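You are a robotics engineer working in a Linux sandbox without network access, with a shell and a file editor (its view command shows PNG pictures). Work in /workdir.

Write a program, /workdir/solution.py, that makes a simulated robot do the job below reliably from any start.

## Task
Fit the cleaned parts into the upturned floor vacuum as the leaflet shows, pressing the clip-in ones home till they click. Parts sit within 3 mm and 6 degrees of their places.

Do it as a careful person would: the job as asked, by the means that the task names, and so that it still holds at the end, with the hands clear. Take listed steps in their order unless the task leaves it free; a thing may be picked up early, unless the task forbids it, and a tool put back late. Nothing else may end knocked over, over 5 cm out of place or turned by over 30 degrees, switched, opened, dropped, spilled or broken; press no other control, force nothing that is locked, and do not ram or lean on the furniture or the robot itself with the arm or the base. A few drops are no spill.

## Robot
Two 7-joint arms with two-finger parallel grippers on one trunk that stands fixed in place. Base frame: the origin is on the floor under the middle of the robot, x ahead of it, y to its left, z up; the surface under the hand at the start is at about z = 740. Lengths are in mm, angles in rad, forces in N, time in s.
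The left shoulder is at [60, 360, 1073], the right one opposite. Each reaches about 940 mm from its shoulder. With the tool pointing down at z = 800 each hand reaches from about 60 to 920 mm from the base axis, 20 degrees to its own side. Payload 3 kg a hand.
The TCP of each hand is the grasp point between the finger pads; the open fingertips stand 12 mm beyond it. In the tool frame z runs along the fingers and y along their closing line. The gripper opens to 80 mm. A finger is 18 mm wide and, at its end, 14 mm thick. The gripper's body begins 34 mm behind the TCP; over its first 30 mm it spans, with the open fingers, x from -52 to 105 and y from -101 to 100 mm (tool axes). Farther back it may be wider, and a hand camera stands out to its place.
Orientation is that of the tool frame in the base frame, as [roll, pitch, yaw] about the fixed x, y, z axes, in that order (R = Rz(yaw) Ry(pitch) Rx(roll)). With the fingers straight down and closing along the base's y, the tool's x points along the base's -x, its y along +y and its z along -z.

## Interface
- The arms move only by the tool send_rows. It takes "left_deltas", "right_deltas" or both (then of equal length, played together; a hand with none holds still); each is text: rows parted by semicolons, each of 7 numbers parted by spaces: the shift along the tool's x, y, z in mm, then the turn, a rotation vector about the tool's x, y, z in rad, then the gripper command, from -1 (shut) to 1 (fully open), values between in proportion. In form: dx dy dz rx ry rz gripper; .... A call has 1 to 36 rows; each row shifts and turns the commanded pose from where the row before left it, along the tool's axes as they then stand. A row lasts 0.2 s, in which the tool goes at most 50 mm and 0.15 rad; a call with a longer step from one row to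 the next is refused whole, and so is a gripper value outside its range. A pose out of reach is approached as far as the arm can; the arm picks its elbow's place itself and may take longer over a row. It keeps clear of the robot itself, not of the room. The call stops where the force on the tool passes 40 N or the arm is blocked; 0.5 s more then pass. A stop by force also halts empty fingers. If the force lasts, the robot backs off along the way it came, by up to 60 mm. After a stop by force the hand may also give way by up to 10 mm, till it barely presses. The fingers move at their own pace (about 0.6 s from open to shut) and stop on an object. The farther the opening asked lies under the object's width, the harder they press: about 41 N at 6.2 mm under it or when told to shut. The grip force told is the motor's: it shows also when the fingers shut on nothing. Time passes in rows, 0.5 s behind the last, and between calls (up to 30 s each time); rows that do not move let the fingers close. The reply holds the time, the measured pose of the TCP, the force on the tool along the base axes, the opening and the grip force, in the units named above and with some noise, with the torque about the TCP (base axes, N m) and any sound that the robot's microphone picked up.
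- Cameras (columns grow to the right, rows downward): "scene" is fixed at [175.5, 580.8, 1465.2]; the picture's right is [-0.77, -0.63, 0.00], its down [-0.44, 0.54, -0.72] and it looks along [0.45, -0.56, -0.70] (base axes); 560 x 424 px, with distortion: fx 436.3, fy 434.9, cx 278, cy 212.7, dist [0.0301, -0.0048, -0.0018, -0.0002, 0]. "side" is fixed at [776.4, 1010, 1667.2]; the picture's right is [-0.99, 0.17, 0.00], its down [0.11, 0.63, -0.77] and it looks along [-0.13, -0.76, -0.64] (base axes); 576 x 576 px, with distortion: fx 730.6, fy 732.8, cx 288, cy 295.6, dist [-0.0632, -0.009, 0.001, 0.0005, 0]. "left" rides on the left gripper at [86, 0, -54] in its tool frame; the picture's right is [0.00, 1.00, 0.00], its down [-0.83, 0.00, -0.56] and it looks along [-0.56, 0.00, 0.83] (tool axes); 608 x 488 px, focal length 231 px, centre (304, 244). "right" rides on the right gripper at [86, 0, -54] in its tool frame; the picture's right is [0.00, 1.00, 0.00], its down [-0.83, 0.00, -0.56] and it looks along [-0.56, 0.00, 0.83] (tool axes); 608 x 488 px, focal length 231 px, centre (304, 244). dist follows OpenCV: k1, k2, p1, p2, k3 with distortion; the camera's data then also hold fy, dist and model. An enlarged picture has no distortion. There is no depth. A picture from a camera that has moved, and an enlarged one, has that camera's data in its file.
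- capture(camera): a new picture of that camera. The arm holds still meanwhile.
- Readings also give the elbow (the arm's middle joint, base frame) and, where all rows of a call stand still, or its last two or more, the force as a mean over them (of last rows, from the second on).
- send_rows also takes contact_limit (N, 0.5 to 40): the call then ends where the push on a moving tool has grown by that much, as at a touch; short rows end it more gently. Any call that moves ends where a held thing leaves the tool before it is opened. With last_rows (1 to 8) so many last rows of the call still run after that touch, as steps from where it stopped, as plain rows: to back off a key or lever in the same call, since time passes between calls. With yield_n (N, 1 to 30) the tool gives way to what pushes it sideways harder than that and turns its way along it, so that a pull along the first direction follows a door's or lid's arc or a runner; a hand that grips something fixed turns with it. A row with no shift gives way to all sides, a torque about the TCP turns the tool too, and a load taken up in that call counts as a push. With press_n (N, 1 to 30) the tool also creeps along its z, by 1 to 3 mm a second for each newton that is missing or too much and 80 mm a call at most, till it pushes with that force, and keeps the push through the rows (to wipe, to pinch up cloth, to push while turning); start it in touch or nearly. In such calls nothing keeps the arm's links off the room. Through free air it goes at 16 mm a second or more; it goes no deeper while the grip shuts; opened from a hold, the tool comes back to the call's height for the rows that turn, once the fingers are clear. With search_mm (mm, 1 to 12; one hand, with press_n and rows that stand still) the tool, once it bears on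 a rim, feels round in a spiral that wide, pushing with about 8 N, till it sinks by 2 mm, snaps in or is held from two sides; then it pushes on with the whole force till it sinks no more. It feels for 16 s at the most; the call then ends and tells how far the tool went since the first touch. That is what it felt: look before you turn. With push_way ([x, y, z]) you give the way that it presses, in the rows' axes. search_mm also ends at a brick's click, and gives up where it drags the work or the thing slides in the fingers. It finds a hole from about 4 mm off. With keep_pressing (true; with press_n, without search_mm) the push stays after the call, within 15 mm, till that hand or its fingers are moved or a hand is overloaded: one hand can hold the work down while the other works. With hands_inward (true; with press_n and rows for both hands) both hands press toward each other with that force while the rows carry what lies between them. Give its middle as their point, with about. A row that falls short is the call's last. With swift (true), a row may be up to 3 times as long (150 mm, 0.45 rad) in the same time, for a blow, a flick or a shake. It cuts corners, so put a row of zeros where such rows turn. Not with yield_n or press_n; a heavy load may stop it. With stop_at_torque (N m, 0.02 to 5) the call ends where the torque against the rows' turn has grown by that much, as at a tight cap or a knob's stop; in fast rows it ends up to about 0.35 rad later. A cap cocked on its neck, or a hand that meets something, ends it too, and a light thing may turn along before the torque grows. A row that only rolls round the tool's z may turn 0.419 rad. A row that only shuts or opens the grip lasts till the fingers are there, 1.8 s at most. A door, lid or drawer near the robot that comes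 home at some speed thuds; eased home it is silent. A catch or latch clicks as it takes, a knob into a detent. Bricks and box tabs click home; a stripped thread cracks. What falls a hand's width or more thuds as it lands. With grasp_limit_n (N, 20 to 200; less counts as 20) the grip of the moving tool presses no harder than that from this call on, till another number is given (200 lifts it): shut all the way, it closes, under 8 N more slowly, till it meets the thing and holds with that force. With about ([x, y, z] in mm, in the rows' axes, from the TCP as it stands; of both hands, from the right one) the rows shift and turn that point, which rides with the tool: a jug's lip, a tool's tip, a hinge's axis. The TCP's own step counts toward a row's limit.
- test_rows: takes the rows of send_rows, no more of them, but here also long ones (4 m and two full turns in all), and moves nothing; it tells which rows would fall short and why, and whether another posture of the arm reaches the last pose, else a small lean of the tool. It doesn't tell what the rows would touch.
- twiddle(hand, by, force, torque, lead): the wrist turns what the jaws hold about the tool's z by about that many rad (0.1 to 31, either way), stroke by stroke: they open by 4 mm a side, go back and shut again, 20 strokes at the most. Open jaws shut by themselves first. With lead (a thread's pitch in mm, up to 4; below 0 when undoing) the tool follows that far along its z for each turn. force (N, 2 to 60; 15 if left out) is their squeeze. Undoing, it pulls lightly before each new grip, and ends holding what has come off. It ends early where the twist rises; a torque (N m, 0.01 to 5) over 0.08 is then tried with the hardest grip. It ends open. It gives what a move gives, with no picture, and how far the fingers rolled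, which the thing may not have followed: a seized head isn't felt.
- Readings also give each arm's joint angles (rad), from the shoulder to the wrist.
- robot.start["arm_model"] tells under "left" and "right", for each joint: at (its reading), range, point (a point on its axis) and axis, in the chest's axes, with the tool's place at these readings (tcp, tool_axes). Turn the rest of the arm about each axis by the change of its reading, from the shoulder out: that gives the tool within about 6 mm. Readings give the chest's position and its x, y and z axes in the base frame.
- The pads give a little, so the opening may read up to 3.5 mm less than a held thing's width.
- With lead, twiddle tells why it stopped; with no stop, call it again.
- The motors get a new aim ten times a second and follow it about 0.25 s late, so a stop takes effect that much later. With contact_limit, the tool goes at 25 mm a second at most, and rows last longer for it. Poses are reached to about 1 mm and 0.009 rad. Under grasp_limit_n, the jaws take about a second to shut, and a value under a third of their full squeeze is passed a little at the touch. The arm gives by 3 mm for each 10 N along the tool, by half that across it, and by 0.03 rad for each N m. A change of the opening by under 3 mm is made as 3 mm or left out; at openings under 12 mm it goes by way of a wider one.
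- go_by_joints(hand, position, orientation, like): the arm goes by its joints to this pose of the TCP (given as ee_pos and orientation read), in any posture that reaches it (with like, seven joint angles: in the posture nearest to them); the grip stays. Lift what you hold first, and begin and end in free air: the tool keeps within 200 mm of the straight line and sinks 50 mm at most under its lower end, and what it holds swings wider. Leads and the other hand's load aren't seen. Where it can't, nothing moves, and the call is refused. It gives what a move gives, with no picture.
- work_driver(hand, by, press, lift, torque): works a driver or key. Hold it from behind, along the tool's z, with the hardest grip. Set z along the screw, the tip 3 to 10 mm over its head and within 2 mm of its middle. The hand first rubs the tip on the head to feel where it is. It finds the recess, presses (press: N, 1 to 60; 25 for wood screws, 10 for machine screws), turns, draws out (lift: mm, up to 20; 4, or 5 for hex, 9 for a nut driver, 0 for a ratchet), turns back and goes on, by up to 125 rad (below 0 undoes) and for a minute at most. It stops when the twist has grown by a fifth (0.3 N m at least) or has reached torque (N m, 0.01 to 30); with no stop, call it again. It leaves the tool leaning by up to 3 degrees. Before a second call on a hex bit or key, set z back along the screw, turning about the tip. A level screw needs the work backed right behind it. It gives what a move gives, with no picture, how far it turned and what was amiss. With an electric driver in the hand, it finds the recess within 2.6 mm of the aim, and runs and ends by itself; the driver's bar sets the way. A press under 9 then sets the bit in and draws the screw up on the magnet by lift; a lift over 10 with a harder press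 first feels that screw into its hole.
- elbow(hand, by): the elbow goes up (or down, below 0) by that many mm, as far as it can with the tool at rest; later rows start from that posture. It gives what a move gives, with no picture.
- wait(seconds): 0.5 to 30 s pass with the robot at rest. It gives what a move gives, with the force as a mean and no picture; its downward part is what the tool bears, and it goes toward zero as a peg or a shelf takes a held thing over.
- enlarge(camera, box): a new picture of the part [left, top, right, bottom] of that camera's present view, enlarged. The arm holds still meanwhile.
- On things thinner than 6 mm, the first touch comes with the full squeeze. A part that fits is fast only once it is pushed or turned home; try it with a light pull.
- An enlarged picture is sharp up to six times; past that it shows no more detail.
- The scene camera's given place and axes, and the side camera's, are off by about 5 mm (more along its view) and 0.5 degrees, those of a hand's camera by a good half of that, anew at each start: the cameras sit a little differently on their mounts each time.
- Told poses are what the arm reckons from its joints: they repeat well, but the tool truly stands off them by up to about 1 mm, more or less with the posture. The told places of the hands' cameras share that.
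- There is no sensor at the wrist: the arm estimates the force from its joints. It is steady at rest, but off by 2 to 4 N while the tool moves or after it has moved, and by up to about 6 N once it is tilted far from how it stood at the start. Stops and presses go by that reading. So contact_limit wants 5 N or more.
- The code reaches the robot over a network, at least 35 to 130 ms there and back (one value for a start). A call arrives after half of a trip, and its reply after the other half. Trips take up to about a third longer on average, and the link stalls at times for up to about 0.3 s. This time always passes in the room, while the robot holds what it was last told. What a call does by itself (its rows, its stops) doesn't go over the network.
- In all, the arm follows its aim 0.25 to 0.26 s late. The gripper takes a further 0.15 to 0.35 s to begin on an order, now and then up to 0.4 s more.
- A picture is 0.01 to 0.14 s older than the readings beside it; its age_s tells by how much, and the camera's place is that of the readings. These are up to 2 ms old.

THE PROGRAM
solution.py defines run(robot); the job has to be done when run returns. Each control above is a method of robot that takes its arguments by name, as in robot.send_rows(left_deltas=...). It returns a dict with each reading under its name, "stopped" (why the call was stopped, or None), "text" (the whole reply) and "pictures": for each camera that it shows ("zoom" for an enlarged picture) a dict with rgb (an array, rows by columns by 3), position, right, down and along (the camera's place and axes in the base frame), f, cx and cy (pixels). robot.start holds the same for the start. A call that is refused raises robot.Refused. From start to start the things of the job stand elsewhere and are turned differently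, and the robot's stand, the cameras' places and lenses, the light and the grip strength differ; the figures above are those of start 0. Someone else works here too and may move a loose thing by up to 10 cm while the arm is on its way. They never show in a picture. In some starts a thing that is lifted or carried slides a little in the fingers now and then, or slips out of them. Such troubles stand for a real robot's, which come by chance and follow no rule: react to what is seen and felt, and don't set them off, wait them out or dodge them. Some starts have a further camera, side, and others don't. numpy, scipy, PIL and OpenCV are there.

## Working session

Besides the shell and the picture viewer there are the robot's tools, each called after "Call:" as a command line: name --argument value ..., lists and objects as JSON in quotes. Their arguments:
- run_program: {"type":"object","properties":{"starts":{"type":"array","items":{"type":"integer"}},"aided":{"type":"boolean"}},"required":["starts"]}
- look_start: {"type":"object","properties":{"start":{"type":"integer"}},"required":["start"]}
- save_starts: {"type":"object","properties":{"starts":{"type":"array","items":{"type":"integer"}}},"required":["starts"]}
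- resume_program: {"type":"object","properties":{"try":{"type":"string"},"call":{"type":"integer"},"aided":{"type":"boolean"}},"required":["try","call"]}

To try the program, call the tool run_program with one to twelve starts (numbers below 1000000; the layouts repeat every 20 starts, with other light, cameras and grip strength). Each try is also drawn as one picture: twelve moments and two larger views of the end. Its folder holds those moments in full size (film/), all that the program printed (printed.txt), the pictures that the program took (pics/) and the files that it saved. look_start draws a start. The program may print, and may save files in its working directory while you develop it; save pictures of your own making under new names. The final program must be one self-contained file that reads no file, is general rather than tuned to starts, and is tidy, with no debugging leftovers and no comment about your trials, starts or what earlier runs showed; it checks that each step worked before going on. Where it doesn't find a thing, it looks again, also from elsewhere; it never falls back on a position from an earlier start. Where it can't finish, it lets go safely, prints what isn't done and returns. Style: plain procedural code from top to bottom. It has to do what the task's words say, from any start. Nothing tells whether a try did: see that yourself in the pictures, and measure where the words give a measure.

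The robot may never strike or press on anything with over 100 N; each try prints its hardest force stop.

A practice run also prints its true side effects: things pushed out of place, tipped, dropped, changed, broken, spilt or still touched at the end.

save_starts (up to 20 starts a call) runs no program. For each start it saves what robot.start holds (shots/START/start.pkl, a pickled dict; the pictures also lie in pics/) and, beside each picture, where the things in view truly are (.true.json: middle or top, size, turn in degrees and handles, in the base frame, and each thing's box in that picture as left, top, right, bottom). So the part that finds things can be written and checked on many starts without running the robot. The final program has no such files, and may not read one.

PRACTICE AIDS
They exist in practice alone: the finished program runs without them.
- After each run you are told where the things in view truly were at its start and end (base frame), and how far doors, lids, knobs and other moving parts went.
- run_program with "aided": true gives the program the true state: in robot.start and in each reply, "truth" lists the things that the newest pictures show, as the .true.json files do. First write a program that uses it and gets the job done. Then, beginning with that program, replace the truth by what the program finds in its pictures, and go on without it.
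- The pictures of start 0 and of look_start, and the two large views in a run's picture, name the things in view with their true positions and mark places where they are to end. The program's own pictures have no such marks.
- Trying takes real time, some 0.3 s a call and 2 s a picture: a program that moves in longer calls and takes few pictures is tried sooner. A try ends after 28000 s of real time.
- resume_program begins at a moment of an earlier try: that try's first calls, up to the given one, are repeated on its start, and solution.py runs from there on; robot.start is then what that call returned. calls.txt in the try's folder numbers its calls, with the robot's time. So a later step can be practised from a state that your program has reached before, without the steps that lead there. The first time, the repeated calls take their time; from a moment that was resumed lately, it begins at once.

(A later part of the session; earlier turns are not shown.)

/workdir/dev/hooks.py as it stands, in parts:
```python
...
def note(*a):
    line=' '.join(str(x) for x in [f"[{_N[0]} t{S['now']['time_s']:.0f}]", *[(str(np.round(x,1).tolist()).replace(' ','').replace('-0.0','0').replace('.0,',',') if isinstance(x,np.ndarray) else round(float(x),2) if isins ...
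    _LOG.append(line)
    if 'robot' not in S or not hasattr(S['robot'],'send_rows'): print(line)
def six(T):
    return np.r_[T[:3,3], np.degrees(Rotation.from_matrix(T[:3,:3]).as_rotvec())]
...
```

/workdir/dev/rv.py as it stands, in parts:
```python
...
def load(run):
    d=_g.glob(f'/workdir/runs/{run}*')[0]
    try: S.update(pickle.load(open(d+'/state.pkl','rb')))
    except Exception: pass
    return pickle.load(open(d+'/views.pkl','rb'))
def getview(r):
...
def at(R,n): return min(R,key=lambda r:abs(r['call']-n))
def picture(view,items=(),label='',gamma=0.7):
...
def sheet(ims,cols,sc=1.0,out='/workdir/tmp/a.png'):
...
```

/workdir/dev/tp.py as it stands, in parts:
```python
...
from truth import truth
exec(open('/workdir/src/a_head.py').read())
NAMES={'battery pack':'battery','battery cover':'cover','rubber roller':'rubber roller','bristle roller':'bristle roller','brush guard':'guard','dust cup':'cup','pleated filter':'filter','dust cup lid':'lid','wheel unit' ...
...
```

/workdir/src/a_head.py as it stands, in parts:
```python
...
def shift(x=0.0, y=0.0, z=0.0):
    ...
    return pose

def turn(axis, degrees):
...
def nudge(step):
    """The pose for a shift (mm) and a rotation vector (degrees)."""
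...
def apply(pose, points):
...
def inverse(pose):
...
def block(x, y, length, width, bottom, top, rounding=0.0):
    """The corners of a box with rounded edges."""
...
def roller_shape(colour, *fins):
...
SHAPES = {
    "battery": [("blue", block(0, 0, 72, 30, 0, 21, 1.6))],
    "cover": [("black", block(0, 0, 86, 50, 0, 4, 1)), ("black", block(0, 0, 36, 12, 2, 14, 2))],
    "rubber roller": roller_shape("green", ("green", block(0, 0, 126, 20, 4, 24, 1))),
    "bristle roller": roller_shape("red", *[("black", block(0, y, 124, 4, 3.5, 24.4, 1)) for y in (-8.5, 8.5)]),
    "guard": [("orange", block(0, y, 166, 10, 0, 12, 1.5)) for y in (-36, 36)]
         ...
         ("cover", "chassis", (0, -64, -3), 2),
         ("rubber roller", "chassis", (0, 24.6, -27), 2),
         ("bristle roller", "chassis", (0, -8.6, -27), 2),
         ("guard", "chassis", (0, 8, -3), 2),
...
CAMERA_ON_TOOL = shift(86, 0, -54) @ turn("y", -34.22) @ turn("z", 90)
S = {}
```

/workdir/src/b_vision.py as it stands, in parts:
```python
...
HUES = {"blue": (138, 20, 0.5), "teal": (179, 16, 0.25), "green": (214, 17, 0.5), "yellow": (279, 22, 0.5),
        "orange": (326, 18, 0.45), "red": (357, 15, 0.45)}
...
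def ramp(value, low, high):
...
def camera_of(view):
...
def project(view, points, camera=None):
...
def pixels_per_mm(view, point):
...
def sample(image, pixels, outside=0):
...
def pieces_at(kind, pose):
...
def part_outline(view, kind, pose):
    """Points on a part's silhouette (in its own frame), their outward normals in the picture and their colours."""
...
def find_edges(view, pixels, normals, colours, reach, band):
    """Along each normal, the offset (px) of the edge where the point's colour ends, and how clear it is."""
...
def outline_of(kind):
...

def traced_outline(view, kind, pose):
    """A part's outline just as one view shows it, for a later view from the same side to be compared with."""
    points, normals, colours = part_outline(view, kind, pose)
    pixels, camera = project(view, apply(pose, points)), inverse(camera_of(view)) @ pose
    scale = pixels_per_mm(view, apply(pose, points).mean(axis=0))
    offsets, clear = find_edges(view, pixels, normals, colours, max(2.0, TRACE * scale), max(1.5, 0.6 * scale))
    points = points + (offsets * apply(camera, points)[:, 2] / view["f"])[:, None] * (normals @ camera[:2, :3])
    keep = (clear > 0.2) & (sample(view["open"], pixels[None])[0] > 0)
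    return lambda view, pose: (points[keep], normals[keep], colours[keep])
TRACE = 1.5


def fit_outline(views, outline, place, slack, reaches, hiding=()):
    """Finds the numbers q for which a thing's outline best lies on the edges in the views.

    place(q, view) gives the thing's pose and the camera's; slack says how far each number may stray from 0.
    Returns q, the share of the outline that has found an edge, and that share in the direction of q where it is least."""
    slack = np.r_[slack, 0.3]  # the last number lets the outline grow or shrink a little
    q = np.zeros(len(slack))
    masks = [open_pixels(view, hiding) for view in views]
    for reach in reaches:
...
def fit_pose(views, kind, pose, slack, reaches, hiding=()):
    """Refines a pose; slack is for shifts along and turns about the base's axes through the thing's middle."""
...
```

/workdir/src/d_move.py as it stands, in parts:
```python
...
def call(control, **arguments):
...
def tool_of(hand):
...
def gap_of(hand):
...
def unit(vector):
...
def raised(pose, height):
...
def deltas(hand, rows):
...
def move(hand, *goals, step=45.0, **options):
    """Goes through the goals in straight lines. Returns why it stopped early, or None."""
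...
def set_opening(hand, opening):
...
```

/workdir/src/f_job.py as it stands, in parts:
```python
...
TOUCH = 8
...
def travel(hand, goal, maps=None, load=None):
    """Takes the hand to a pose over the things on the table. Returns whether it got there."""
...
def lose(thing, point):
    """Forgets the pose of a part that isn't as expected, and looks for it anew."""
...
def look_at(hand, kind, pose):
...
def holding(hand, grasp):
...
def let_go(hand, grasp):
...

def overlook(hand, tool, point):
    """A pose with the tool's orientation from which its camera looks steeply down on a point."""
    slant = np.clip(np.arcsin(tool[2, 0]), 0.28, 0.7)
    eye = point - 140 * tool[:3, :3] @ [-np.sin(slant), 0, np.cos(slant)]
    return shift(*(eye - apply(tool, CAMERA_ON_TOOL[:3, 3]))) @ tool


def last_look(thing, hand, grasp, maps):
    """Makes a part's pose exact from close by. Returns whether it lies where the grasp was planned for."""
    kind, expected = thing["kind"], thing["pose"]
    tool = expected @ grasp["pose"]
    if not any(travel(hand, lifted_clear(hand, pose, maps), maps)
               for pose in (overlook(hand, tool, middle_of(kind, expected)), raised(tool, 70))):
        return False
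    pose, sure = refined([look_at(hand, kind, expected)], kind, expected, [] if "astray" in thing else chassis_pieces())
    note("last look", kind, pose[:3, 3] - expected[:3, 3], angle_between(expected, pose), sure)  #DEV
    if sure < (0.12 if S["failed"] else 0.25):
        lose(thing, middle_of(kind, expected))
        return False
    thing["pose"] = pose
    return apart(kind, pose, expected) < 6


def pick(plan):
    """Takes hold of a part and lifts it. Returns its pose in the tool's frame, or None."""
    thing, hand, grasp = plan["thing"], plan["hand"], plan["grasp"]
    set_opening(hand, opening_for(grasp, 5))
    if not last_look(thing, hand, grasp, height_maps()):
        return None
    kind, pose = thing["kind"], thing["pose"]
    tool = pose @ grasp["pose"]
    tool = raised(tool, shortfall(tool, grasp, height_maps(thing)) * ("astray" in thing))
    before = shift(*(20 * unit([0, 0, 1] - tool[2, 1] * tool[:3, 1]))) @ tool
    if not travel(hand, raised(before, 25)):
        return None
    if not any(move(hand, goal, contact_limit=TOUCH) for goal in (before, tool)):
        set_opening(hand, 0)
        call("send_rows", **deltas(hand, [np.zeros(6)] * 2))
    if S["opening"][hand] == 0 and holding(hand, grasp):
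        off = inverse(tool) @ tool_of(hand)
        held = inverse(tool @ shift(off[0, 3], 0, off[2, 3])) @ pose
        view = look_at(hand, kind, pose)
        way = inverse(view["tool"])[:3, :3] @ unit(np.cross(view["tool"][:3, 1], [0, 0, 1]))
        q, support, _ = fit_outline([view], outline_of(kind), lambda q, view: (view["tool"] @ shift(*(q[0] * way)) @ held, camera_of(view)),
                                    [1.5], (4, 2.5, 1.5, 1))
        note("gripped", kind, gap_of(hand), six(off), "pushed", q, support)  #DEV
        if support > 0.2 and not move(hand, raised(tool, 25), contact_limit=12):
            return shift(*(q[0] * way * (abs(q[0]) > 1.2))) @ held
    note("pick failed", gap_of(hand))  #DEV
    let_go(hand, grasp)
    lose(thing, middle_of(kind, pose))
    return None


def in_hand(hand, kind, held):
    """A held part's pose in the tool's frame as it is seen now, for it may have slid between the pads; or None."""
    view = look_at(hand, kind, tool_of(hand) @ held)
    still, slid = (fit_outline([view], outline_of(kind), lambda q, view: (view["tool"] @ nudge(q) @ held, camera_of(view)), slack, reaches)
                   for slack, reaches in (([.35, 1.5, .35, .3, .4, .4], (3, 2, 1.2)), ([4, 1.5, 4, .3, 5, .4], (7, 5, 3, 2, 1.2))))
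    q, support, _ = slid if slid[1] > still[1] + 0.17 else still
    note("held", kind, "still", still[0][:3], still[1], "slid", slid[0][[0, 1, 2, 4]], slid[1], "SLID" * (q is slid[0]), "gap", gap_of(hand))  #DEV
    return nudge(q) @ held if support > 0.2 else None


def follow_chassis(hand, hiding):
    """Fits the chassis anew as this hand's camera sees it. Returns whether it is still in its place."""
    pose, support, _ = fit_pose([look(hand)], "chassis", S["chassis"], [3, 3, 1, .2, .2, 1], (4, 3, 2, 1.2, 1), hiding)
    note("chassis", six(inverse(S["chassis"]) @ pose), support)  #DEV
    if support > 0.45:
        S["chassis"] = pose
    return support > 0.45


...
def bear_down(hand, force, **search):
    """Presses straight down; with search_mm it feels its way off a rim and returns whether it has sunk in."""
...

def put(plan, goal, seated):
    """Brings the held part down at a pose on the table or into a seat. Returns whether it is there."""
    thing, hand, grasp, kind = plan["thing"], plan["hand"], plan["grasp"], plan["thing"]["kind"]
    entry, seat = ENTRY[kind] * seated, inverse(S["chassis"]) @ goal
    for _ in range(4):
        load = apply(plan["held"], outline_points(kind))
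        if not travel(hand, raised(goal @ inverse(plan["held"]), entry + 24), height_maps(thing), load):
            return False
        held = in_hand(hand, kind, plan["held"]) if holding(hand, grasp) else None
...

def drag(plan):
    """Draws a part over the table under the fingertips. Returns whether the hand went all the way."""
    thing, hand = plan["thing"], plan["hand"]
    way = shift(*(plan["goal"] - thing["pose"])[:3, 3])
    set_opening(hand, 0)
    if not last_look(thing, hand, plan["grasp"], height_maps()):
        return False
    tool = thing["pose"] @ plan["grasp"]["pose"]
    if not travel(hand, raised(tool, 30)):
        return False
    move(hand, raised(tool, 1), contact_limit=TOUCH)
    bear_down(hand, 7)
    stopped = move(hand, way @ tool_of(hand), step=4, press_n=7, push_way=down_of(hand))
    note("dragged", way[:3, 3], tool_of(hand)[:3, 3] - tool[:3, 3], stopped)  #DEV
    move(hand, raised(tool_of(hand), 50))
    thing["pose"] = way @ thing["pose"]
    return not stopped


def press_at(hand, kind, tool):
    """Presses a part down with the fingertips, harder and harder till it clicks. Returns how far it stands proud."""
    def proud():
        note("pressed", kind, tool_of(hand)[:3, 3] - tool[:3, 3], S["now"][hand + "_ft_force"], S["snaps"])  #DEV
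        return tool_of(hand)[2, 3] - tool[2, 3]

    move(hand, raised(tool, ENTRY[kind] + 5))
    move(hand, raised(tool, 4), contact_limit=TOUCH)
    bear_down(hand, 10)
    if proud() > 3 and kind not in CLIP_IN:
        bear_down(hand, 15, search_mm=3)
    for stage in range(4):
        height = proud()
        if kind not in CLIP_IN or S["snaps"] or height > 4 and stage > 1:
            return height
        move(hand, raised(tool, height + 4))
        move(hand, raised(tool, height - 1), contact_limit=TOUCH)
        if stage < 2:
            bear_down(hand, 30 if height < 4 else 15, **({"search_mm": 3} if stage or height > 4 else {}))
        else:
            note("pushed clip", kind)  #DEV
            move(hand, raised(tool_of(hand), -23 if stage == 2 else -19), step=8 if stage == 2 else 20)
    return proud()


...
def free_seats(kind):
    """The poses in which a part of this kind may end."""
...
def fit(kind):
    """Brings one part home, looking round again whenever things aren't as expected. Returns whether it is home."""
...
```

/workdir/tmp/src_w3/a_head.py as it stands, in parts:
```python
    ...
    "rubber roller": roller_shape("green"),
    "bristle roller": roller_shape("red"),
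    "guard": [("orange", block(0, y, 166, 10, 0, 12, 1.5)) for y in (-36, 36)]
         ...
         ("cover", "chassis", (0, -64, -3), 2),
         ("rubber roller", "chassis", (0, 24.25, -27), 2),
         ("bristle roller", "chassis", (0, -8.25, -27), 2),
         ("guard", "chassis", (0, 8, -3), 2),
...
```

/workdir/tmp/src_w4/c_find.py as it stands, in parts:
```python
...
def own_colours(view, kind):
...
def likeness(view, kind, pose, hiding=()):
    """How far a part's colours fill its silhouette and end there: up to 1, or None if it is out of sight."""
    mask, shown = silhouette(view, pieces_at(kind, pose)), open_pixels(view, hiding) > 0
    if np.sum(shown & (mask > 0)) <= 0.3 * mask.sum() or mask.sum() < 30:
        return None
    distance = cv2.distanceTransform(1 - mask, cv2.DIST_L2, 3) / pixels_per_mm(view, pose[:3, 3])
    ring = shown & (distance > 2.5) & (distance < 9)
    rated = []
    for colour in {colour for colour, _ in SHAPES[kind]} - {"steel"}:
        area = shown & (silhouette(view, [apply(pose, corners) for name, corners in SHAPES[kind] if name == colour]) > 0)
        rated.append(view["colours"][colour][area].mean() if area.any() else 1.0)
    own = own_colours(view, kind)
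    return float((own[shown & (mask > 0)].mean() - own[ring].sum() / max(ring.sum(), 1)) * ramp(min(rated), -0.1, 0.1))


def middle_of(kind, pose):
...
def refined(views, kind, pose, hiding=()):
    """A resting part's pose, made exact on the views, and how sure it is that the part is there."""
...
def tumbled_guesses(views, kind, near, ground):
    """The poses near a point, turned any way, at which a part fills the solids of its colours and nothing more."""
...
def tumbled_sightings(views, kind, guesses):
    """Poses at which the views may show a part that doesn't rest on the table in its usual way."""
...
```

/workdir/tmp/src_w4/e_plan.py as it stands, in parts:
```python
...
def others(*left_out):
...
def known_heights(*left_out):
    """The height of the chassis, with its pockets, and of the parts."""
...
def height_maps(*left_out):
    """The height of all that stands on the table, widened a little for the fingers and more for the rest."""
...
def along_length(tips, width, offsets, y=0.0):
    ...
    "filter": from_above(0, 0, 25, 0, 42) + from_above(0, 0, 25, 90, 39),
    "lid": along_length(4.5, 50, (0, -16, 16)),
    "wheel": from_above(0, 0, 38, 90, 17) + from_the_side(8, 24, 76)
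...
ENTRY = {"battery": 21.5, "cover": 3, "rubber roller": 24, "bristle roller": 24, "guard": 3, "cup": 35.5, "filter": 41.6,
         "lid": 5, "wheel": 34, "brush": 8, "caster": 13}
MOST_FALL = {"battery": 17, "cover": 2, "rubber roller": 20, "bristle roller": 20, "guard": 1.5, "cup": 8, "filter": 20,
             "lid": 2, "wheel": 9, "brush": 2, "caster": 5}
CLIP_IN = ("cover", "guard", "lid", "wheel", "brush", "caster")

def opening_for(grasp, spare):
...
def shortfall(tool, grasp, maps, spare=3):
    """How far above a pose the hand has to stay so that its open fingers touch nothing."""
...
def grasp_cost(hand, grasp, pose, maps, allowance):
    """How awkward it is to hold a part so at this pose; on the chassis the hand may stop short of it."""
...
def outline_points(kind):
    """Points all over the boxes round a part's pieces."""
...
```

```bash
cd /workdir && cat runs/01[678]*/log.txt | grep " down " | grep -v "enough 10$" | sed -E 's/^\[[0-9]+ t[0-9]+\] down //' | sort | awk '{printf "%s | ", $0} NR%3==0{print ""}' | sed 's/short //g; s/enough //g' | grep -v "^brush.*brush.*brush"
```

```text
battery 14.17 [0.5,0.9,13.3] 17.17 | battery 14.41 [0.3,-0.1,13.4] 17.41 | battery 14.6 [0,0.5,13.8] 17.6 | 
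battery 14.67 [-0.2,0.2,13.3] 17.67 | battery 14.72 [0.4,0.4,13.8] 17.72 | battery 15.03 [0.3,-0.2,14.6] 18.03 | 
battery 15.05 [-0.2,0.3,14.6] 18.05 | battery 15.39 [0,0,14.9] 18.39 | battery 15.55 [-0.5,1,14.6] 18.55 | 
battery 15.63 [0.1,0.4,15.1] 18.63 | bristle roller 18.62 [-0.6,0.2,23.6] 21.62 | bristle roller 18.9 [0.4,0.1,19.0] 21.9 | 
bristle roller 18.93 [-0.1,0.1,18.3] 21.93 | bristle roller 19.1 [-0.2,-0.1,18.5] 22 | bristle roller 19.59 [0.9,0.2,18.7] 22 | 
bristle roller 19.62 [0.5,-0.1,24.0] 22 | bristle roller 19.88 [0.2,-0.8,19.7] 22 | bristle roller 8.63 [-0.2,0.5,23.5] 11.63 | 
bristle roller 9.42 [0,0,8.6] 12.42 | brush 0.0 [-0.1,-0.5,-0.3] 5 | brush 0.0 [-0.1,-1.1,-0.4] 5 | 
brush 0.0 [0.9,-0.2,-0.4] 5 | caster 0.0 [-0.5,0.6,0.6] 5 | caster 0.0 [-0.6,1.1,0.1] 5 | 
caster 0.0 [0.1,-0.1,-0.3] 5 | caster 0.0 [0.1,-0.2,-0.3] 5 | caster 0.0 [0.2,-0.1,0.2] 5 | 
caster 2.18 [-0.1,0.1,2.1] 5.18 | caster 2.34 [0.2,0.2,1.2] 5.34 | caster 2.52 [0.3,-0.1,1.8] 5.52 | 
caster 2.74 [0.1,0.3,2.0] 5.74 | caster 3.15 [0.4,0.4,2.8] 6.15 | cover 0.0 [-0.1,0.3,1.1] 2.2 | 
cover 0.0 [-0.2,0,1.1] 2.2 | cover 0.0 [-0.2,0.1,1.6] 2.2 | cover 0.0 [-0.3,0.1,1.7] 2.2 | 
cover 0.0 [-0.5,0.9,1.8] 2.2 | cover 0.0 [0,-0.1,2.6] 2.2 | cover 0.0 [0,0.2,1.4] 2.2 | 
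cover 0.0 [0.1,-0.2,0.8] 5 | cover 0.0 [0.2,-0.1,2.6] 2.2 | cover 0.0 [0.2,-0.3,2.7] 2.2 | 
cover 0.0 [0.3,-0.4,1.8] 2.2 | cover 0.0 [0.3,0.7,1.4] 2.2 | cover 0.0 [0.3,0.9,0.9] 2.2 | 
cover 0.0 [0.4,-0.1,2.7] 2.2 | cover 0.0 [0.4,0.4,1.5] 2.2 | cup 0.0 [0,-0.4,33.2] 3.0 | 
cup 0.0 [0.1,-0.1,-0.1] 3.0 | cup 0.0 [0.1,-0.1,0.3] 3.0 | cup 5.98 [-0.4,0.7,5.9] 8.98 | 
cup 6.24 [-0.3,0.3,4.9] 9.24 | cup 6.52 [-0.2,-0.5,5.9] 9.52 | cup 6.99 [0.6,0.6,6.7] 9.99 | 
cup 7.01 [0.3,-0.5,6.1] 10.01 | filter 17.37 [0.3,0.7,16.9] 20.37 | filter 17.66 [0,-0.4,17.5] 20.66 | 
filter 17.76 [0.3,0.2,17.8] 20.76 | filter 17.84 [0.4,0.1,17.2] 20.84 | filter 18.03 [-0.3,-0.1,17.4] 21.03 | 
filter 18.05 [0.5,0.2,18.1] 21.05 | filter 18.07 [-0.3,0.2,17.3] 21.07 | filter 18.46 [0,0.2,18.4] 21.46 | 
guard 0.0 [0,-0.1,0.1] 2.2 | guard 0.0 [0.2,0.2,1.1] 2.2 | guard 0.0 [0.2,0.9,1.5] 2.2 | 
guard 0.03 [-0.1,-0.2,0.6] 2.2 | guard 0.2 [0.5,-0.4,1.4] 2.2 | guard 0.53 [0.1,-0.6,1.5] 2.2 | 
guard 0.85 [0.3,0.3,1.3] 2.35 | guard 1.0 [0.1,0.2,0.9] 2.5 | lid 0.0 [0.6,0.2,1.8] 3.0 | 
lid 1.17 [0.1,0,1.3] 3 | lid 1.18 [0.2,-0.3,3.8] 3 | lid 1.25 [0.3,0.2,1.6] 3 | 
lid 1.4 [0.6,0.6,4.1] 3 | lid 1.5 [-0.9,-0.3,1.2] 3 | lid 1.89 [0.7,0,4.3] 3.39 | 
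lid 2.07 [0.2,0,2.2] 3.57 | lid 2.26 [-0.4,0.9,1.7] 3.76 | lid 2.42 [0,0.3,4.4] 3.92 | 
lid 2.44 [-0.3,-0.5,2.7] 3.94 | lid 2.51 [-0.2,-1.2,4.3] 4.01 | lid 2.51 [0,0.6,2.3] 4.01 | 
lid 2.6 [0,-0.6,4.4] 4.1 | rubber roller 0.0 [-0.3,0.1,5.7] 5 | rubber roller 0.0 [0.7,0.7,5.7] 5 | 
rubber roller 0.0 [1.1,1.2,5.7] 5 | rubber roller 0.0 [1.1,1.4,5.8] 5 | rubber roller 18.27 [0.5,-0.3,17.8] 21.27 | 
rubber roller 18.34 [0.4,0.4,18.8] 21.34 | rubber roller 18.64 [0.2,-0.2,18.8] 21.64 | rubber roller 18.78 [-0.2,-0.3,18.6] 21.78 | 
rubber roller 18.81 [0.1,0.4,18.9] 21.81 | rubber roller 18.99 [-0.2,-0.4,17.9] 21.99 | rubber roller 19.05 [0.5,-0.3,18.5] 22 | 
rubber roller 19.3 [0.3,0.1,19.1] 22 | rubber roller 19.35 [-0.2,0.3,19.4] 22 | rubber roller 19.62 [0,0.5,19.0] 22 | 
wheel 0.0 [-0.1,0.1,0.6] 5 | wheel 0.0 [-0.2,0.2,0.3] 5 | wheel 0.0 [-0.2,0.2,0.6] 5 | 
wheel 0.0 [-0.6,0.1,0] 5 | wheel 0.0 [0.1,-0.2,0.4] 5 | wheel 0.0 [0.1,-0.5,-0.4] 5 | 
wheel 0.0 [0.1,0.4,0.0] 5 | wheel 0.0 [0.2,0.1,0.3] 5 | wheel 0.0 [0.3,0.4,-0.3] 5 | 
wheel 0.0 [0.4,0.3,0.3] 5 | wheel 5.36 [0,-0.1,31.4] 8.36 | wheel 5.49 [-0.3,-0.4,4.6] 8.49 | 
wheel 5.71 [-0.1,0.6,5.7] 8.71 | wheel 5.74 [0.4,0.2,5.1] 8.74 | wheel 5.98 [0.5,-0.2,5.2] 8.98 | 
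wheel 6.0 [0.1,-0.6,5.3] 9.0 | wheel 6.11 [0.4,0.5,5.8] 9.11 | wheel 6.19 [-0.3,-0.5,6.2] 9.19 | 
wheel 6.23 [0.1,-0.2,5.8] 9.23 | wheel 6.62 [-0.5,0.1,6.3] 9.62 | wheel 6.63 [-0.2,0,6.6] 9.63 | 
wheel 6.91 [0.1,-0.3,6.7] 9.91 | wheel 7.36 [0.2,-0.3,7.3] 10.36 | 
```

```bash
cd /workdir && cat > tmp/t20.py <<'E'
exec(open('/workdir/dev/rv.py').read())
import re
ims=[]
for run,calls,near in (('018_start104',[246],(359,236,740,105)),('018_start104',[272],(357,236,740,105)),('018_start118',[184],(407,375,740,-94)),('018_start118',[223,226,229,232],None)):
    R=load(run); vs=[getview(at(R,c)) for c in calls]; k='bristle roller'
    if near:
        p,s=refined(vs,k,shift(*near[:2],S['table'])@turn('z',near[3]))
    else:
        f=tumbled_sightings(vs,k,tumbled_guesses(vs,k,np.array([581,140,785.]),known_heights())+free_seats(k))
        b=max(f,key=lambda t:t['sure']); p,s=b['pose'],b['sure']
    q=fit_pose(vs,k,p,[.1]*6,(1.2,))
    print(run,calls,six(p).round(1),middle_of(k,p).round(1),round(s,2),np.round(q[1:],2),[likeness(v,k,p) for v in vs])
    for v in vs[:3]: ims.append(picture(v,[(k,p,(0,255,0))]))
sheet(ims,3,0.85)
E
OMP_NUM_THREADS=1 python3 tmp/t20.py
```

```text
018_start104 [246] [357.6 235.5 740.9  -0.    0.  105.3] [357.6 235.5 754.9] 0.21 [0.38 0.41] [0.8351551251154535]
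018_start104 [272] [357.9 235.5 740.9   0.   -0.  105.4] [357.9 235.5 754.9] 0.45 [0.56 0.6 ] [0.9085107374393638]
018_start118 [184] [407.2 374.9 740.1  -0.   -0.  -94.2] [407.2 374.9 754.1] 0.51 [0.63 0.66] [0.8844949534260158]
018_start118 [223, 226, 229, 232] [5.765e+02 1.380e+02 7.906e+02 3.000e-01 1.010e+01 9.020e+01] [578.1 139.6 804.4] 0.1 [0.28 0.3 ] [0.5805394398179025, 0.5848877310248615, 0.6965507649360819, 0.7598391095880733]
```

View /workdir/tmp/a.png

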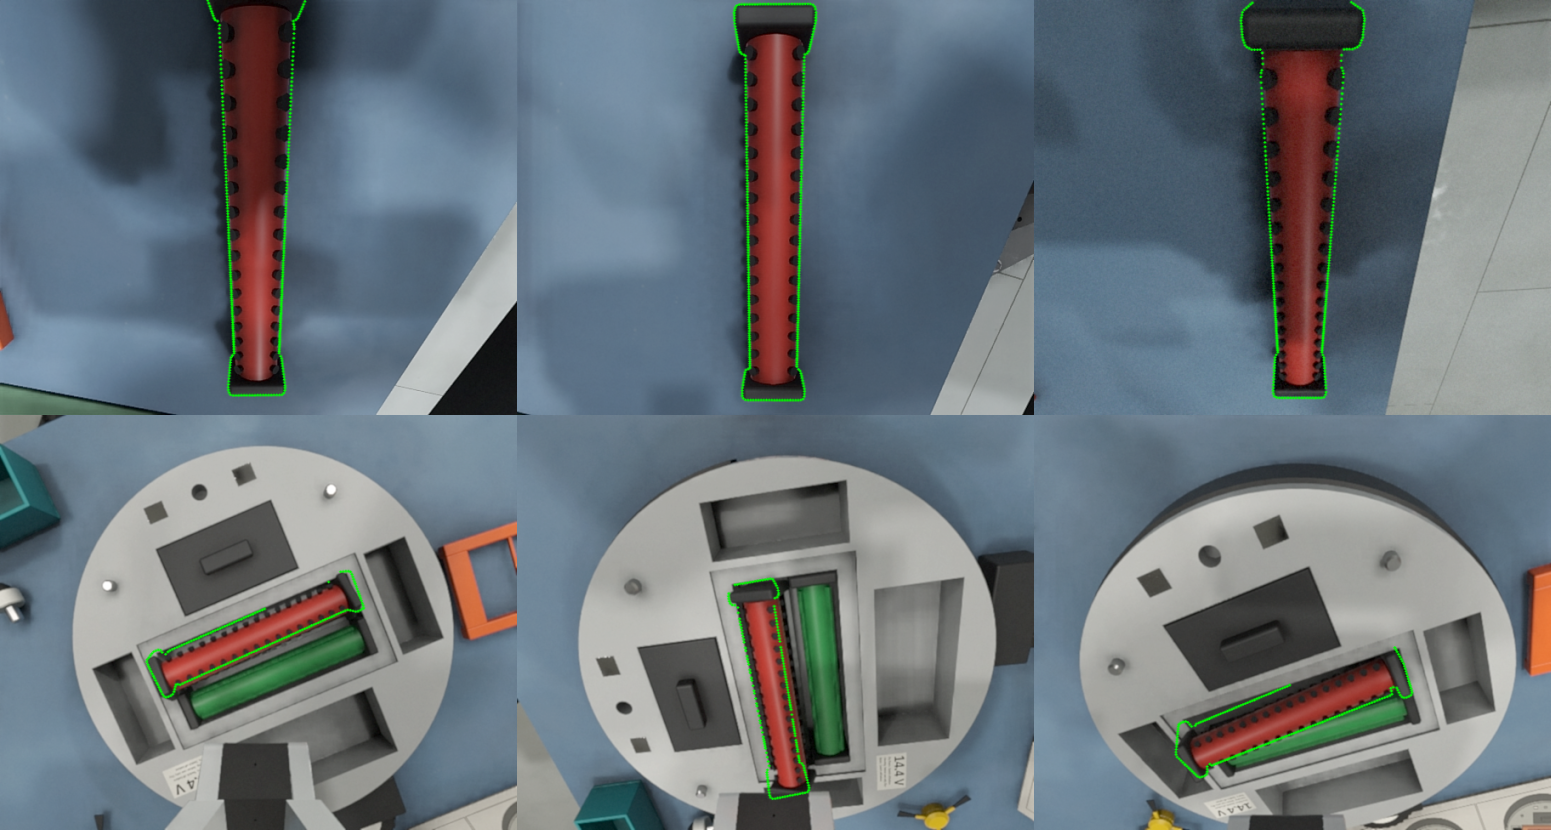

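```bash
cd /workdir && sed -i 's/^ims=\[\]/ims=[]\nimport os\nif os.environ.get("V")=="1": SHAPES["bristle roller"]=roller_shape("red")\nif os.environ.get("V")=="2": SHAPES["bristle roller"]=roller_shape("red",*[("black", block(x, y, 4, 4, 3.5, 24.4, 1)) for y in (-8.5, 8.5) for x in np.arange(-60,61,120\/13)])/' tmp/t20.py && time V=2 OMP_NUM_THREADS=1 python3 tmp/t20.py; time V=1 OMP_NUM_THREADS=1 python3 tmp/t20.py
```

```text
018_start104 [246] [357.8 235.5 740.9  -0.   -0.  105.4] [357.8 235.5 754.9] 0.28 [0.44 0.51] [0.8472702741205711]
018_start104 [272] [358.  235.5 740.9  -0.   -0.  105.3] [358.  235.5 754.9] 0.51 [0.6  0.64] [0.9214861863441797]
018_start118 [184] [407.2 374.9 740.1  -0.   -0.  -94.2] [407.2 374.9 754.1] 0.53 [0.63 0.67] [0.891617927106913]
018_start118 [223, 226, 229, 232] [586.8 137.2 790.3 -21.2  -9.4  91.1] [582.2 138.9 803.3] 0.13 [0.33 0.36] [0.6380648490386103, 0.6355159795037159, 0.556998526731856, 0.5449927204401468]
018_start104 [246] [357.9 235.5 740.9  -0.    0.  105.4] [357.9 235.5 754.9] 0.39 [0.55 0.6 ] [0.8480903126789212]
018_start104 [272] [358.1 235.5 740.9   0.   -0.  105.3] [358.1 235.5 754.9] 0.6 [0.66 0.7 ] [0.9317982025830261]
018_start118 [184] [407.3 375.  740.1  -0.   -0.  -94.3] [407.3 375.  754.1] 0.58 [0.66 0.7 ] [0.899887345518754]
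018_start118 [223, 226, 229, 232] [587.8 137.4 790.1  12.  -22.8 -86.2] [582.5 138.9 802.9] 0.23 [0.65 0.66] [0.4933682846472452, 0.4521322344754278, 0.5507402869769293, 0.5497790139783179]
real	0m18.972s
user	0m18.246s
sys	0m0.764s

real	0m7.650s
user	0m7.376s
sys	0m0.308s
```

View /workdir/tmp/a.png

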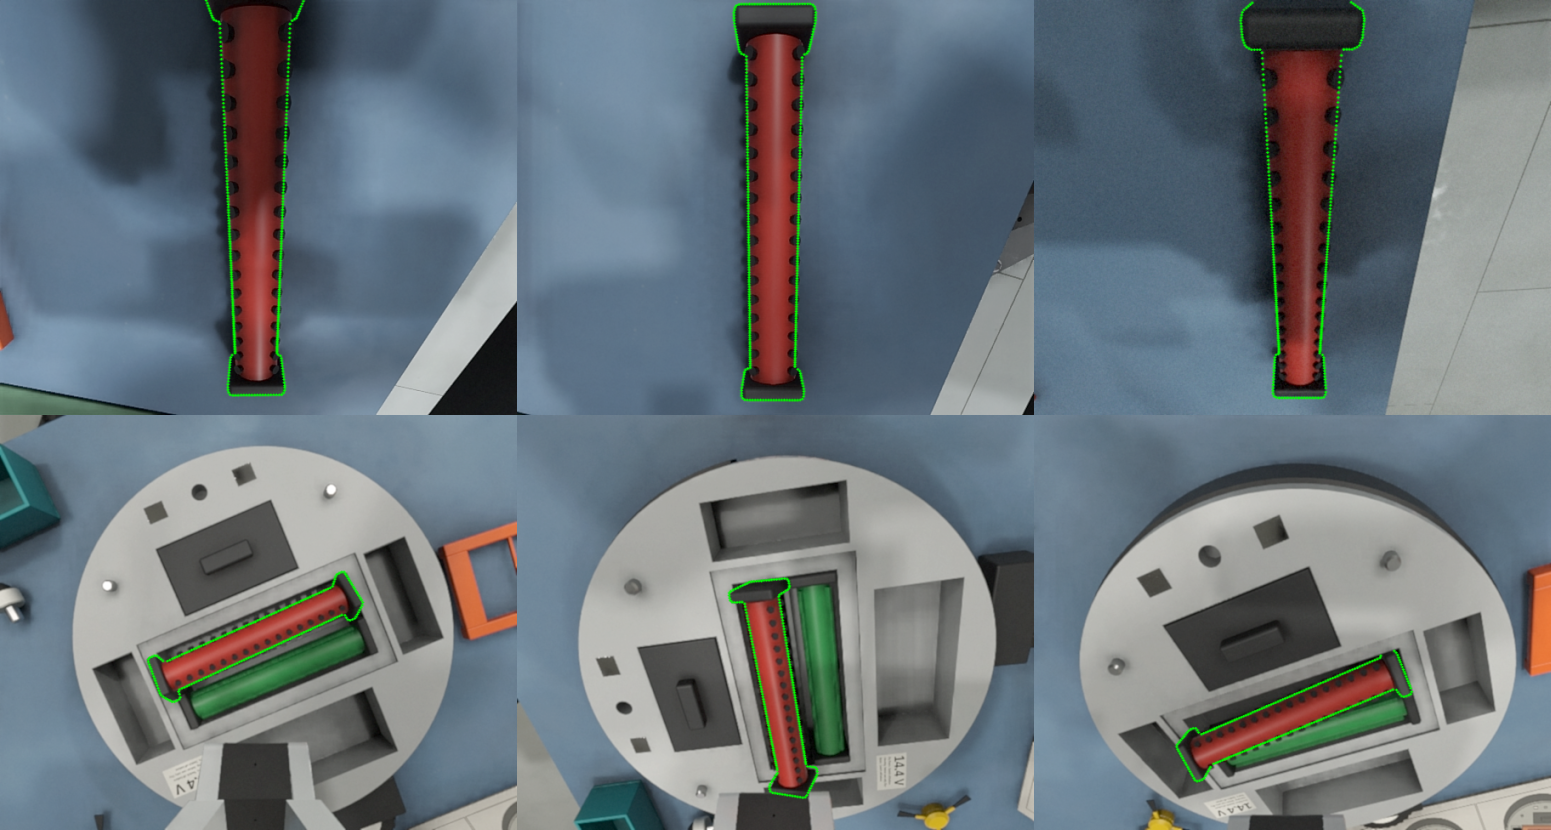

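```bash
cd /workdir && cat > dev/ed.py <<'E'
def sub(p,*pairs):
    p='/workdir/src/'+p if not p.startswith(('dev/','tmp/')) else '/workdir/'+p
    s=open(p).read()
    for a,b in pairs:
        assert s.count(a)==1,(p,s.count(a),a)
        s=s.replace(a,b)
    open(p,'w').write(s)
def cut(p,start,end,new):
    p='/workdir/src/'+p; s=open(p).read(); i=s.index(start); j=s.index(end,i+1) if end else len(s)
    open(p,'w').write(s[:i]+new+s[j:])
E
python3 - <<'E'
exec(open('/workdir/dev/ed.py').read())
sub('a_head.py',('''roller_shape("red", *[("black", block(0, y, 124, 4, 3.5, 24.4, 1)) for y in (-8.5, 8.5)]),''','roller_shape("red"),'),
 ('(0, 24.6, -27)','(0, 24.25, -27)'),('(0, -8.6, -27)','(0, -8.25, -27)'))
cut('b_vision.py','def traced_outline','def fit_outline','''def traced_outline(view, kind, pose):
    """A held part's outline just as this view shows it, in the tool's frame, for later views to be compared with."""
    points, normals, colours = part_outline(view, kind, pose)
    points, camera = apply(pose, points), camera_of(view)
    pixels, scale = project(view, points), pixels_per_mm(view, points.mean(axis=0))
    offsets, clear = find_edges(view, pixels, normals, colours, max(2.0, 1.5 * scale), max(1.5, 0.6 * scale))
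    points += (offsets * apply(inverse(camera), points)[:, 2] / view["f"])[:, None] * (normals @ camera[:3, :2].T)
    keep = (clear > 0.2) & (sample(view["open"], pixels[None])[0] > 0)
    return apply(inverse(view["tool"]), points[keep]), normals[keep], colours[keep]


''')
sub('c_find.py',('''    own = own_colours(view, kind)
    return float((own[shown & (mask > 0)].mean() - own[ring].sum() / max(ring.sum(), 1)) * ramp(min(rated), -0.1, 0.1))''',
'''    own = own_colours(view, kind)
    telling = next((view["colours"][colour] for colour, _ in SHAPES[kind] if colour in HUES), own)
    return float((own[shown & (mask > 0)].mean() - telling[ring].sum() / max(ring.sum(), 1)) * ramp(min(rated), -0.1, 0.1))'''))
sub('e_plan.py',('along_length(4.5, 50, (0, -16, 16))','along_length(5.8, 50, (0, -16, 16))'),
 ('''CLIP_IN = (''','''# The way along the chassis' y from the divider between the rollers to each roller's outer wall.
OUTWARD = {"rubber roller": 1, "bristle roller": -1}
CLIP_IN = ('''))
cut('f_job.py','def overlook','def last_look','''def overlook(hand, tool, kind, pose):
    """A pose with the tool's orientation from which its camera looks steeply down on a part."""
    slant, length = np.clip(np.arcsin(tool[2, 0]), 0.28, 0.7), np.ptp(outline_points(kind), axis=0).max()
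    eye = middle_of(kind, pose) - (110 + length / 2) * tool[:3, :3] @ [-np.sin(slant), 0, np.cos(slant)]
    return shift(*(eye - apply(tool, CAMERA_ON_TOOL[:3, 3]))) @ tool


''')
sub('f_job.py',('overlook(hand, tool, middle_of(kind, expected))','overlook(tool, kind, expected)'),('def overlook(hand, tool','def overlook(tool'))
cut('f_job.py','def pick(plan)','def follow_chassis','''def pick(plan):
    """Takes hold of a part and lifts it, noting how it lies in the hand. Returns whether that has worked."""
    thing, hand, grasp = plan["thing"], plan["hand"], plan["grasp"]
    set_opening(hand, opening_for(grasp, 5))
    if not last_look(thing, hand, grasp, height_maps()):
        return False
    kind, pose = thing["kind"], thing["pose"]
    tool = pose @ grasp["pose"]
    tool = raised(tool, shortfall(tool, grasp, height_maps(thing)) * ("astray" in thing))
    before = shift(*(20 * unit([0, 0, 1] - tool[2, 1] * tool[:3, 1]))) @ tool
    if not travel(hand, raised(before, 25)):
        return False
    if not any(move(hand, goal, contact_limit=TOUCH) for goal in (before, tool)):
        set_opening(hand, 0)
        call("send_rows", **deltas(hand, [np.zeros(6)] * 2))
    if S["opening"][hand] == 0 and holding(hand, grasp):
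        view = look_at(hand, kind, pose)
        off = inverse(tool) @ view["tool"]
        held = inverse(tool @ shift(off[0, 3], 0, off[2, 3])) @ pose
        ways = np.array([view["tool"][:3, :3].T @ unit(np.cross(view["tool"][:3, 1], [0, 0, 1])), [0, 1, 0]])
        q, support, _ = fit_outline([view], outline_of(kind), lambda q, view: (view["tool"] @ shift(*(q @ ways)) @ held, camera_of(view)),
                                    [1.5, 1], (4, 2.5, 1.5, 1))
        note("gripped", kind, gap_of(hand), six(off), "pushed", q, support)  #DEV
        if support > 0.2:
            plan["held"] = shift(*(q * [abs(q[0]) > 1.2, 1] @ ways)) @ held
            plan["traced"] = traced_outline(view, kind, view["tool"] @ plan["held"])
            if not move(hand, raised(tool, 25), contact_limit=12):
                return True
    note("pick failed", gap_of(hand))  #DEV
    let_go(hand, grasp)
    lose(thing, middle_of(kind, pose))
    return False


def check_hold(plan):
    """Compares the held part with its look when gripped, for it may have slid. Returns whether its pose is known."""
    hand, (points, *rest) = plan["hand"], plan["traced"]
    view = look_at(hand, plan["thing"]["kind"], tool_of(hand) @ plan["held"])
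    still, slid = (fit_outline([view], lambda *_: plan["traced"], lambda q, view: (view["tool"] @ nudge(q), camera_of(view)), *freedom)
                   for freedom in (([.25, .3, .25, .2, .3, .2], (2, 1.2)), ([4, .4, 4, .3, 5, .3], (7, 5, 3, 2, 1.2))))
    if max(still[1], slid[1]) < 0.4:
        starts = [np.array([x, 0, z, 0, pitch, 0]) for x, z, pitch in ((0, 8, 0), (0, 3, 12), (0, 3, -12), (6, 3, 0), (-6, 3, 0))]
        fits = [fit_outline([view], lambda *_: plan["traced"], lambda q, view: (view["tool"] @ nudge(start + q), camera_of(view)),
                            [4, .4, 4, .3, 5, .3], (5, 3, 2, 1.2)) for start in starts]
        slid = max([slid] + [(start + q, *supports) for start, (q, *supports) in zip(starts, fits)], key=lambda fit: fit[1])
    q, support, _ = slid if slid[1] > still[1] + 0.17 else still
    note("held", plan["thing"]["kind"], "still", still[0][:3], still[1], "slid", slid[0][[0, 1, 2, 4]], slid[1], "SLID" * (q is slid[0]), "gap", gap_of(hand))  #DEV
    if support > 0.25:
        plan["held"], plan["traced"] = nudge(q) @ plan["held"], (apply(nudge(q), points), *rest)
    return support > 0.25


''')
cut('f_job.py','def put(plan','def drag(','''def hover(hand, goal):
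    """Brings the tool to a pose more exactly than one move does."""
    for _ in range(4):
        if move(hand, goal, contact_limit=TOUCH) or np.linalg.norm((tool_of(hand) - goal)[:2, 3]) < 0.35:
            return


def put(plan, goal, seated):
    """Brings the held part down at a pose on the table or into a seat. Returns whether it is there."""
    thing, hand, grasp, kind = plan["thing"], plan["hand"], plan["grasp"], plan["thing"]["kind"]
    entry, seat = ENTRY[kind] * seated, inverse(S["chassis"]) @ goal
    outward = OUTWARD.get(kind, 0) * seated * S["chassis"][:3, 1]
    for _ in range(4):
        load = apply(plan["held"], outline_points(kind))
        if not travel(hand, raised(goal @ inverse(plan["held"]), entry + 24), height_maps(thing), load):
            return False
        if not holding(hand, grasp) or not check_hold(plan) and seated:
            return False
        if seated:
            if not follow_chassis(hand, others(thing) + pieces_at(kind, tool_of(hand) @ plan["held"])):
                S["stale"] = True
                return False
            goal = S["chassis"] @ seat
        tool = shift(*(-0.6 * outward)) @ goal @ inverse(plan["held"])
        short = shortfall(tool, grasp, height_maps(thing)) * seated
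        if short > MOST_FALL[kind] + 2:
            return False
        move(hand, raised(tool, entry + 14))
        if seated:
            hover(hand, raised(tool, entry + 3))
        move(hand, raised(tool, short - 0.5), contact_limit=TOUCH)
        enough = min(short + 3, max(entry - 2, 2.2, short + 1.5)) if seated else 10
        note("down", kind, "short", short, (tool_of(hand) - tool)[:3, 3], "enough", enough)  #DEV
        if seated and holding(hand, grasp) and tool_of(hand)[2, 3] - tool[2, 3] > enough and not (S["snaps"] or outward.any()):
            enough += 2 * (bear_down(hand, 9, search_mm=4) and kind != "lid")
            note("felt", kind, (tool_of(hand) - tool)[:3, 3])  #DEV
        if not holding(hand, grasp):
            return False
        if tool_of(hand)[2, 3] - tool[2, 3] <= enough or S["snaps"]:
            if outward.any():
                move(hand, raised(shift(*(1.9 * outward)) @ tool, tool_of(hand)[2, 3] - tool[2, 3]), contact_limit=TOUCH)
                note("outward", (tool_of(hand) - tool)[:3, 3], S["now"][hand + "_ft_force"])  #DEV
            if goal is not thing["pose"]:
                thing.pop("astray", None)
            thing.update({"seat": seat} if seated else {"pose": goal, "shifted": thing.get("shifted", 0) + 1})
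            return True
        move(hand, raised(tool_of(hand), entry + 15), contact_limit=20)
        if kind == "lid" and seated:
            # The slot for the cup's divider is hidden under the lid, so the other way round is tried next.
            plan["held"], thing["pose"] = plan["held"] @ turn("z", 180), thing["pose"] @ turn("z", 180)
            if grasp_cost(hand, dict(grasp, pose=inverse(plan["held"])), goal, height_maps(thing), MOST_FALL[kind] + 2) > 50:
                return False
    return False


def transfer(plan):
    """Picks a part up and puts it where the plan says, or else back. Returns whether the plan was met."""
    thing, hand = plan["thing"], plan["hand"]
    if not pick(plan):
        return False
    S["snaps"] = 0
    done = put(plan, plan["goal"], plan["seated"])
    placed = done or holding(hand, plan["grasp"]) and put(plan, thing["pose"], False)
    if not placed and holding(hand, plan["grasp"]):
        move(hand, raised(tool_of(hand), S["table"] - tool_of(hand)[2, 3]), contact_limit=TOUCH)
    where = middle_of(thing["kind"], tool_of(hand) @ plan["held"])
    let_go(hand, plan["grasp"])
    if not placed:
        note("LOST", thing["kind"], where)  #DEV
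        lose(thing, where)
    return done


''')
sub('f_job.py',('if proud() > 3 and kind not in CLIP_IN:','if proud() > 3 and kind not in CLIP_IN and kind not in OUTWARD:'))
E
python3 dev/build.py; python3 dev/lg.py 018_start103 585 760 | grep -v test_rows | cut -c1-170; python3 tmp/v.py 018_start103 589 601 605 620 675 708
```

```text
1708 lines
585 ===== caster left [-21.5,-10.4,22.6,-71.9,-70,93.7] [380.3,-284.9,751.9] False -5.25 DRAG
589 last look caster [-0.4,-1.1,0.0] 3.67 0.56
594 dragged [-94,34.2,0.0] [-89.9,34.7,-18.6] None
597 ===== caster left [-5.5,0,26,0,-57,0.0] [414.3,-25.2,785.4] True 3.07
601 last look caster [-0.2,0,0.0] 0.05 0.0
620 again caster 4 [(0.45, False), (0.24, True), (0.21, True)] at [396, -376, 752] tilt 90
620 NO PLAN caster
658 chassis found 0.87 [(np.float32(-0.216), 0.67), (np.float32(-0.114), 0.4)]
663 closer brush [746,-234.2,739.9] 0.9
666 closer caster [378.3,-371.8,751.9] 0.37
666 leaflet 698.0 -118.0 300.0 0.0
666 survey [415.1,87.8,797.9,0,0,-0.3] brush:0.48@616,-95 brush:0.90@746,-234 caster:0.37@378,-372  []
670 ===== caster left [-7.9,0,18,-155.9,0,90.0] [318,-181.4,751.9] False 18.65
675 last look caster [0.9,-0.5,0] 0.15 0.34
678 TOUCH p [395,-381.8,810.9] F [1.1,-1.6,0.2] gap 33.8
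678 pick failed 33.8
699 again caster 4 [(0.37, False), (0.26, True), (0.22, True)] at [395, -376, 752] tilt 90
703 ===== caster left [-7.8,0,16.5,-166.3,0,68.9] [309.3,-179.1,751.9] False 22.37
708 last look caster [0.9,-0.6,0.0] 0.68 0.36
715 gripped caster 22.3 [0.2,-0.2,0.2,0.2,0.2,-0.2] pushed [0] 0.69
719 held caster still [0,0,0] 0.74 slid [-0.4,0,0.1,1.8] 0.83  gap 22.3
722 down caster short 0.0 [-0.4,-0.2,0.7] enough 10
726 ===== caster left [-5.5,0,26,0,-53,0.0] [414.4,-25.2,784.9] True 0.82
730 last look caster [-0.9,-0.6,0.0] 0.76 0.58
737 gripped caster 22.3 [0.4,0.7,0.7,0.1,-0.3,-0.3] pushed [0.2] 0.84
742 held caster still [0.1,-0.2,0.1] 0.67 slid [4.1,0,-0.2,0.5] 0.45  gap 22.3
743 chassis [-0.1,-0.1,0.2,0,0,0.0] 0.83
746 down caster short 3.15 [0.4,0.4,2.8] enough 6.15
754 pressed caster [-0.1,-1.2,2.0] [1.3, 1.0, 10.5] 0
757 {press_n: 30}  {heard: snap} p [415.1,-26.2,832.0] F [-3,6.2,29.3] gap 0.0
757 pressed caster [0.2,-0.1,0.6] [-3.0, 6.2, 29.3] 1
760 ===== brush left [-3.2,5.6,15.5,0,0,-60.0] [496.5,9.2,798.0] True 0.06
```

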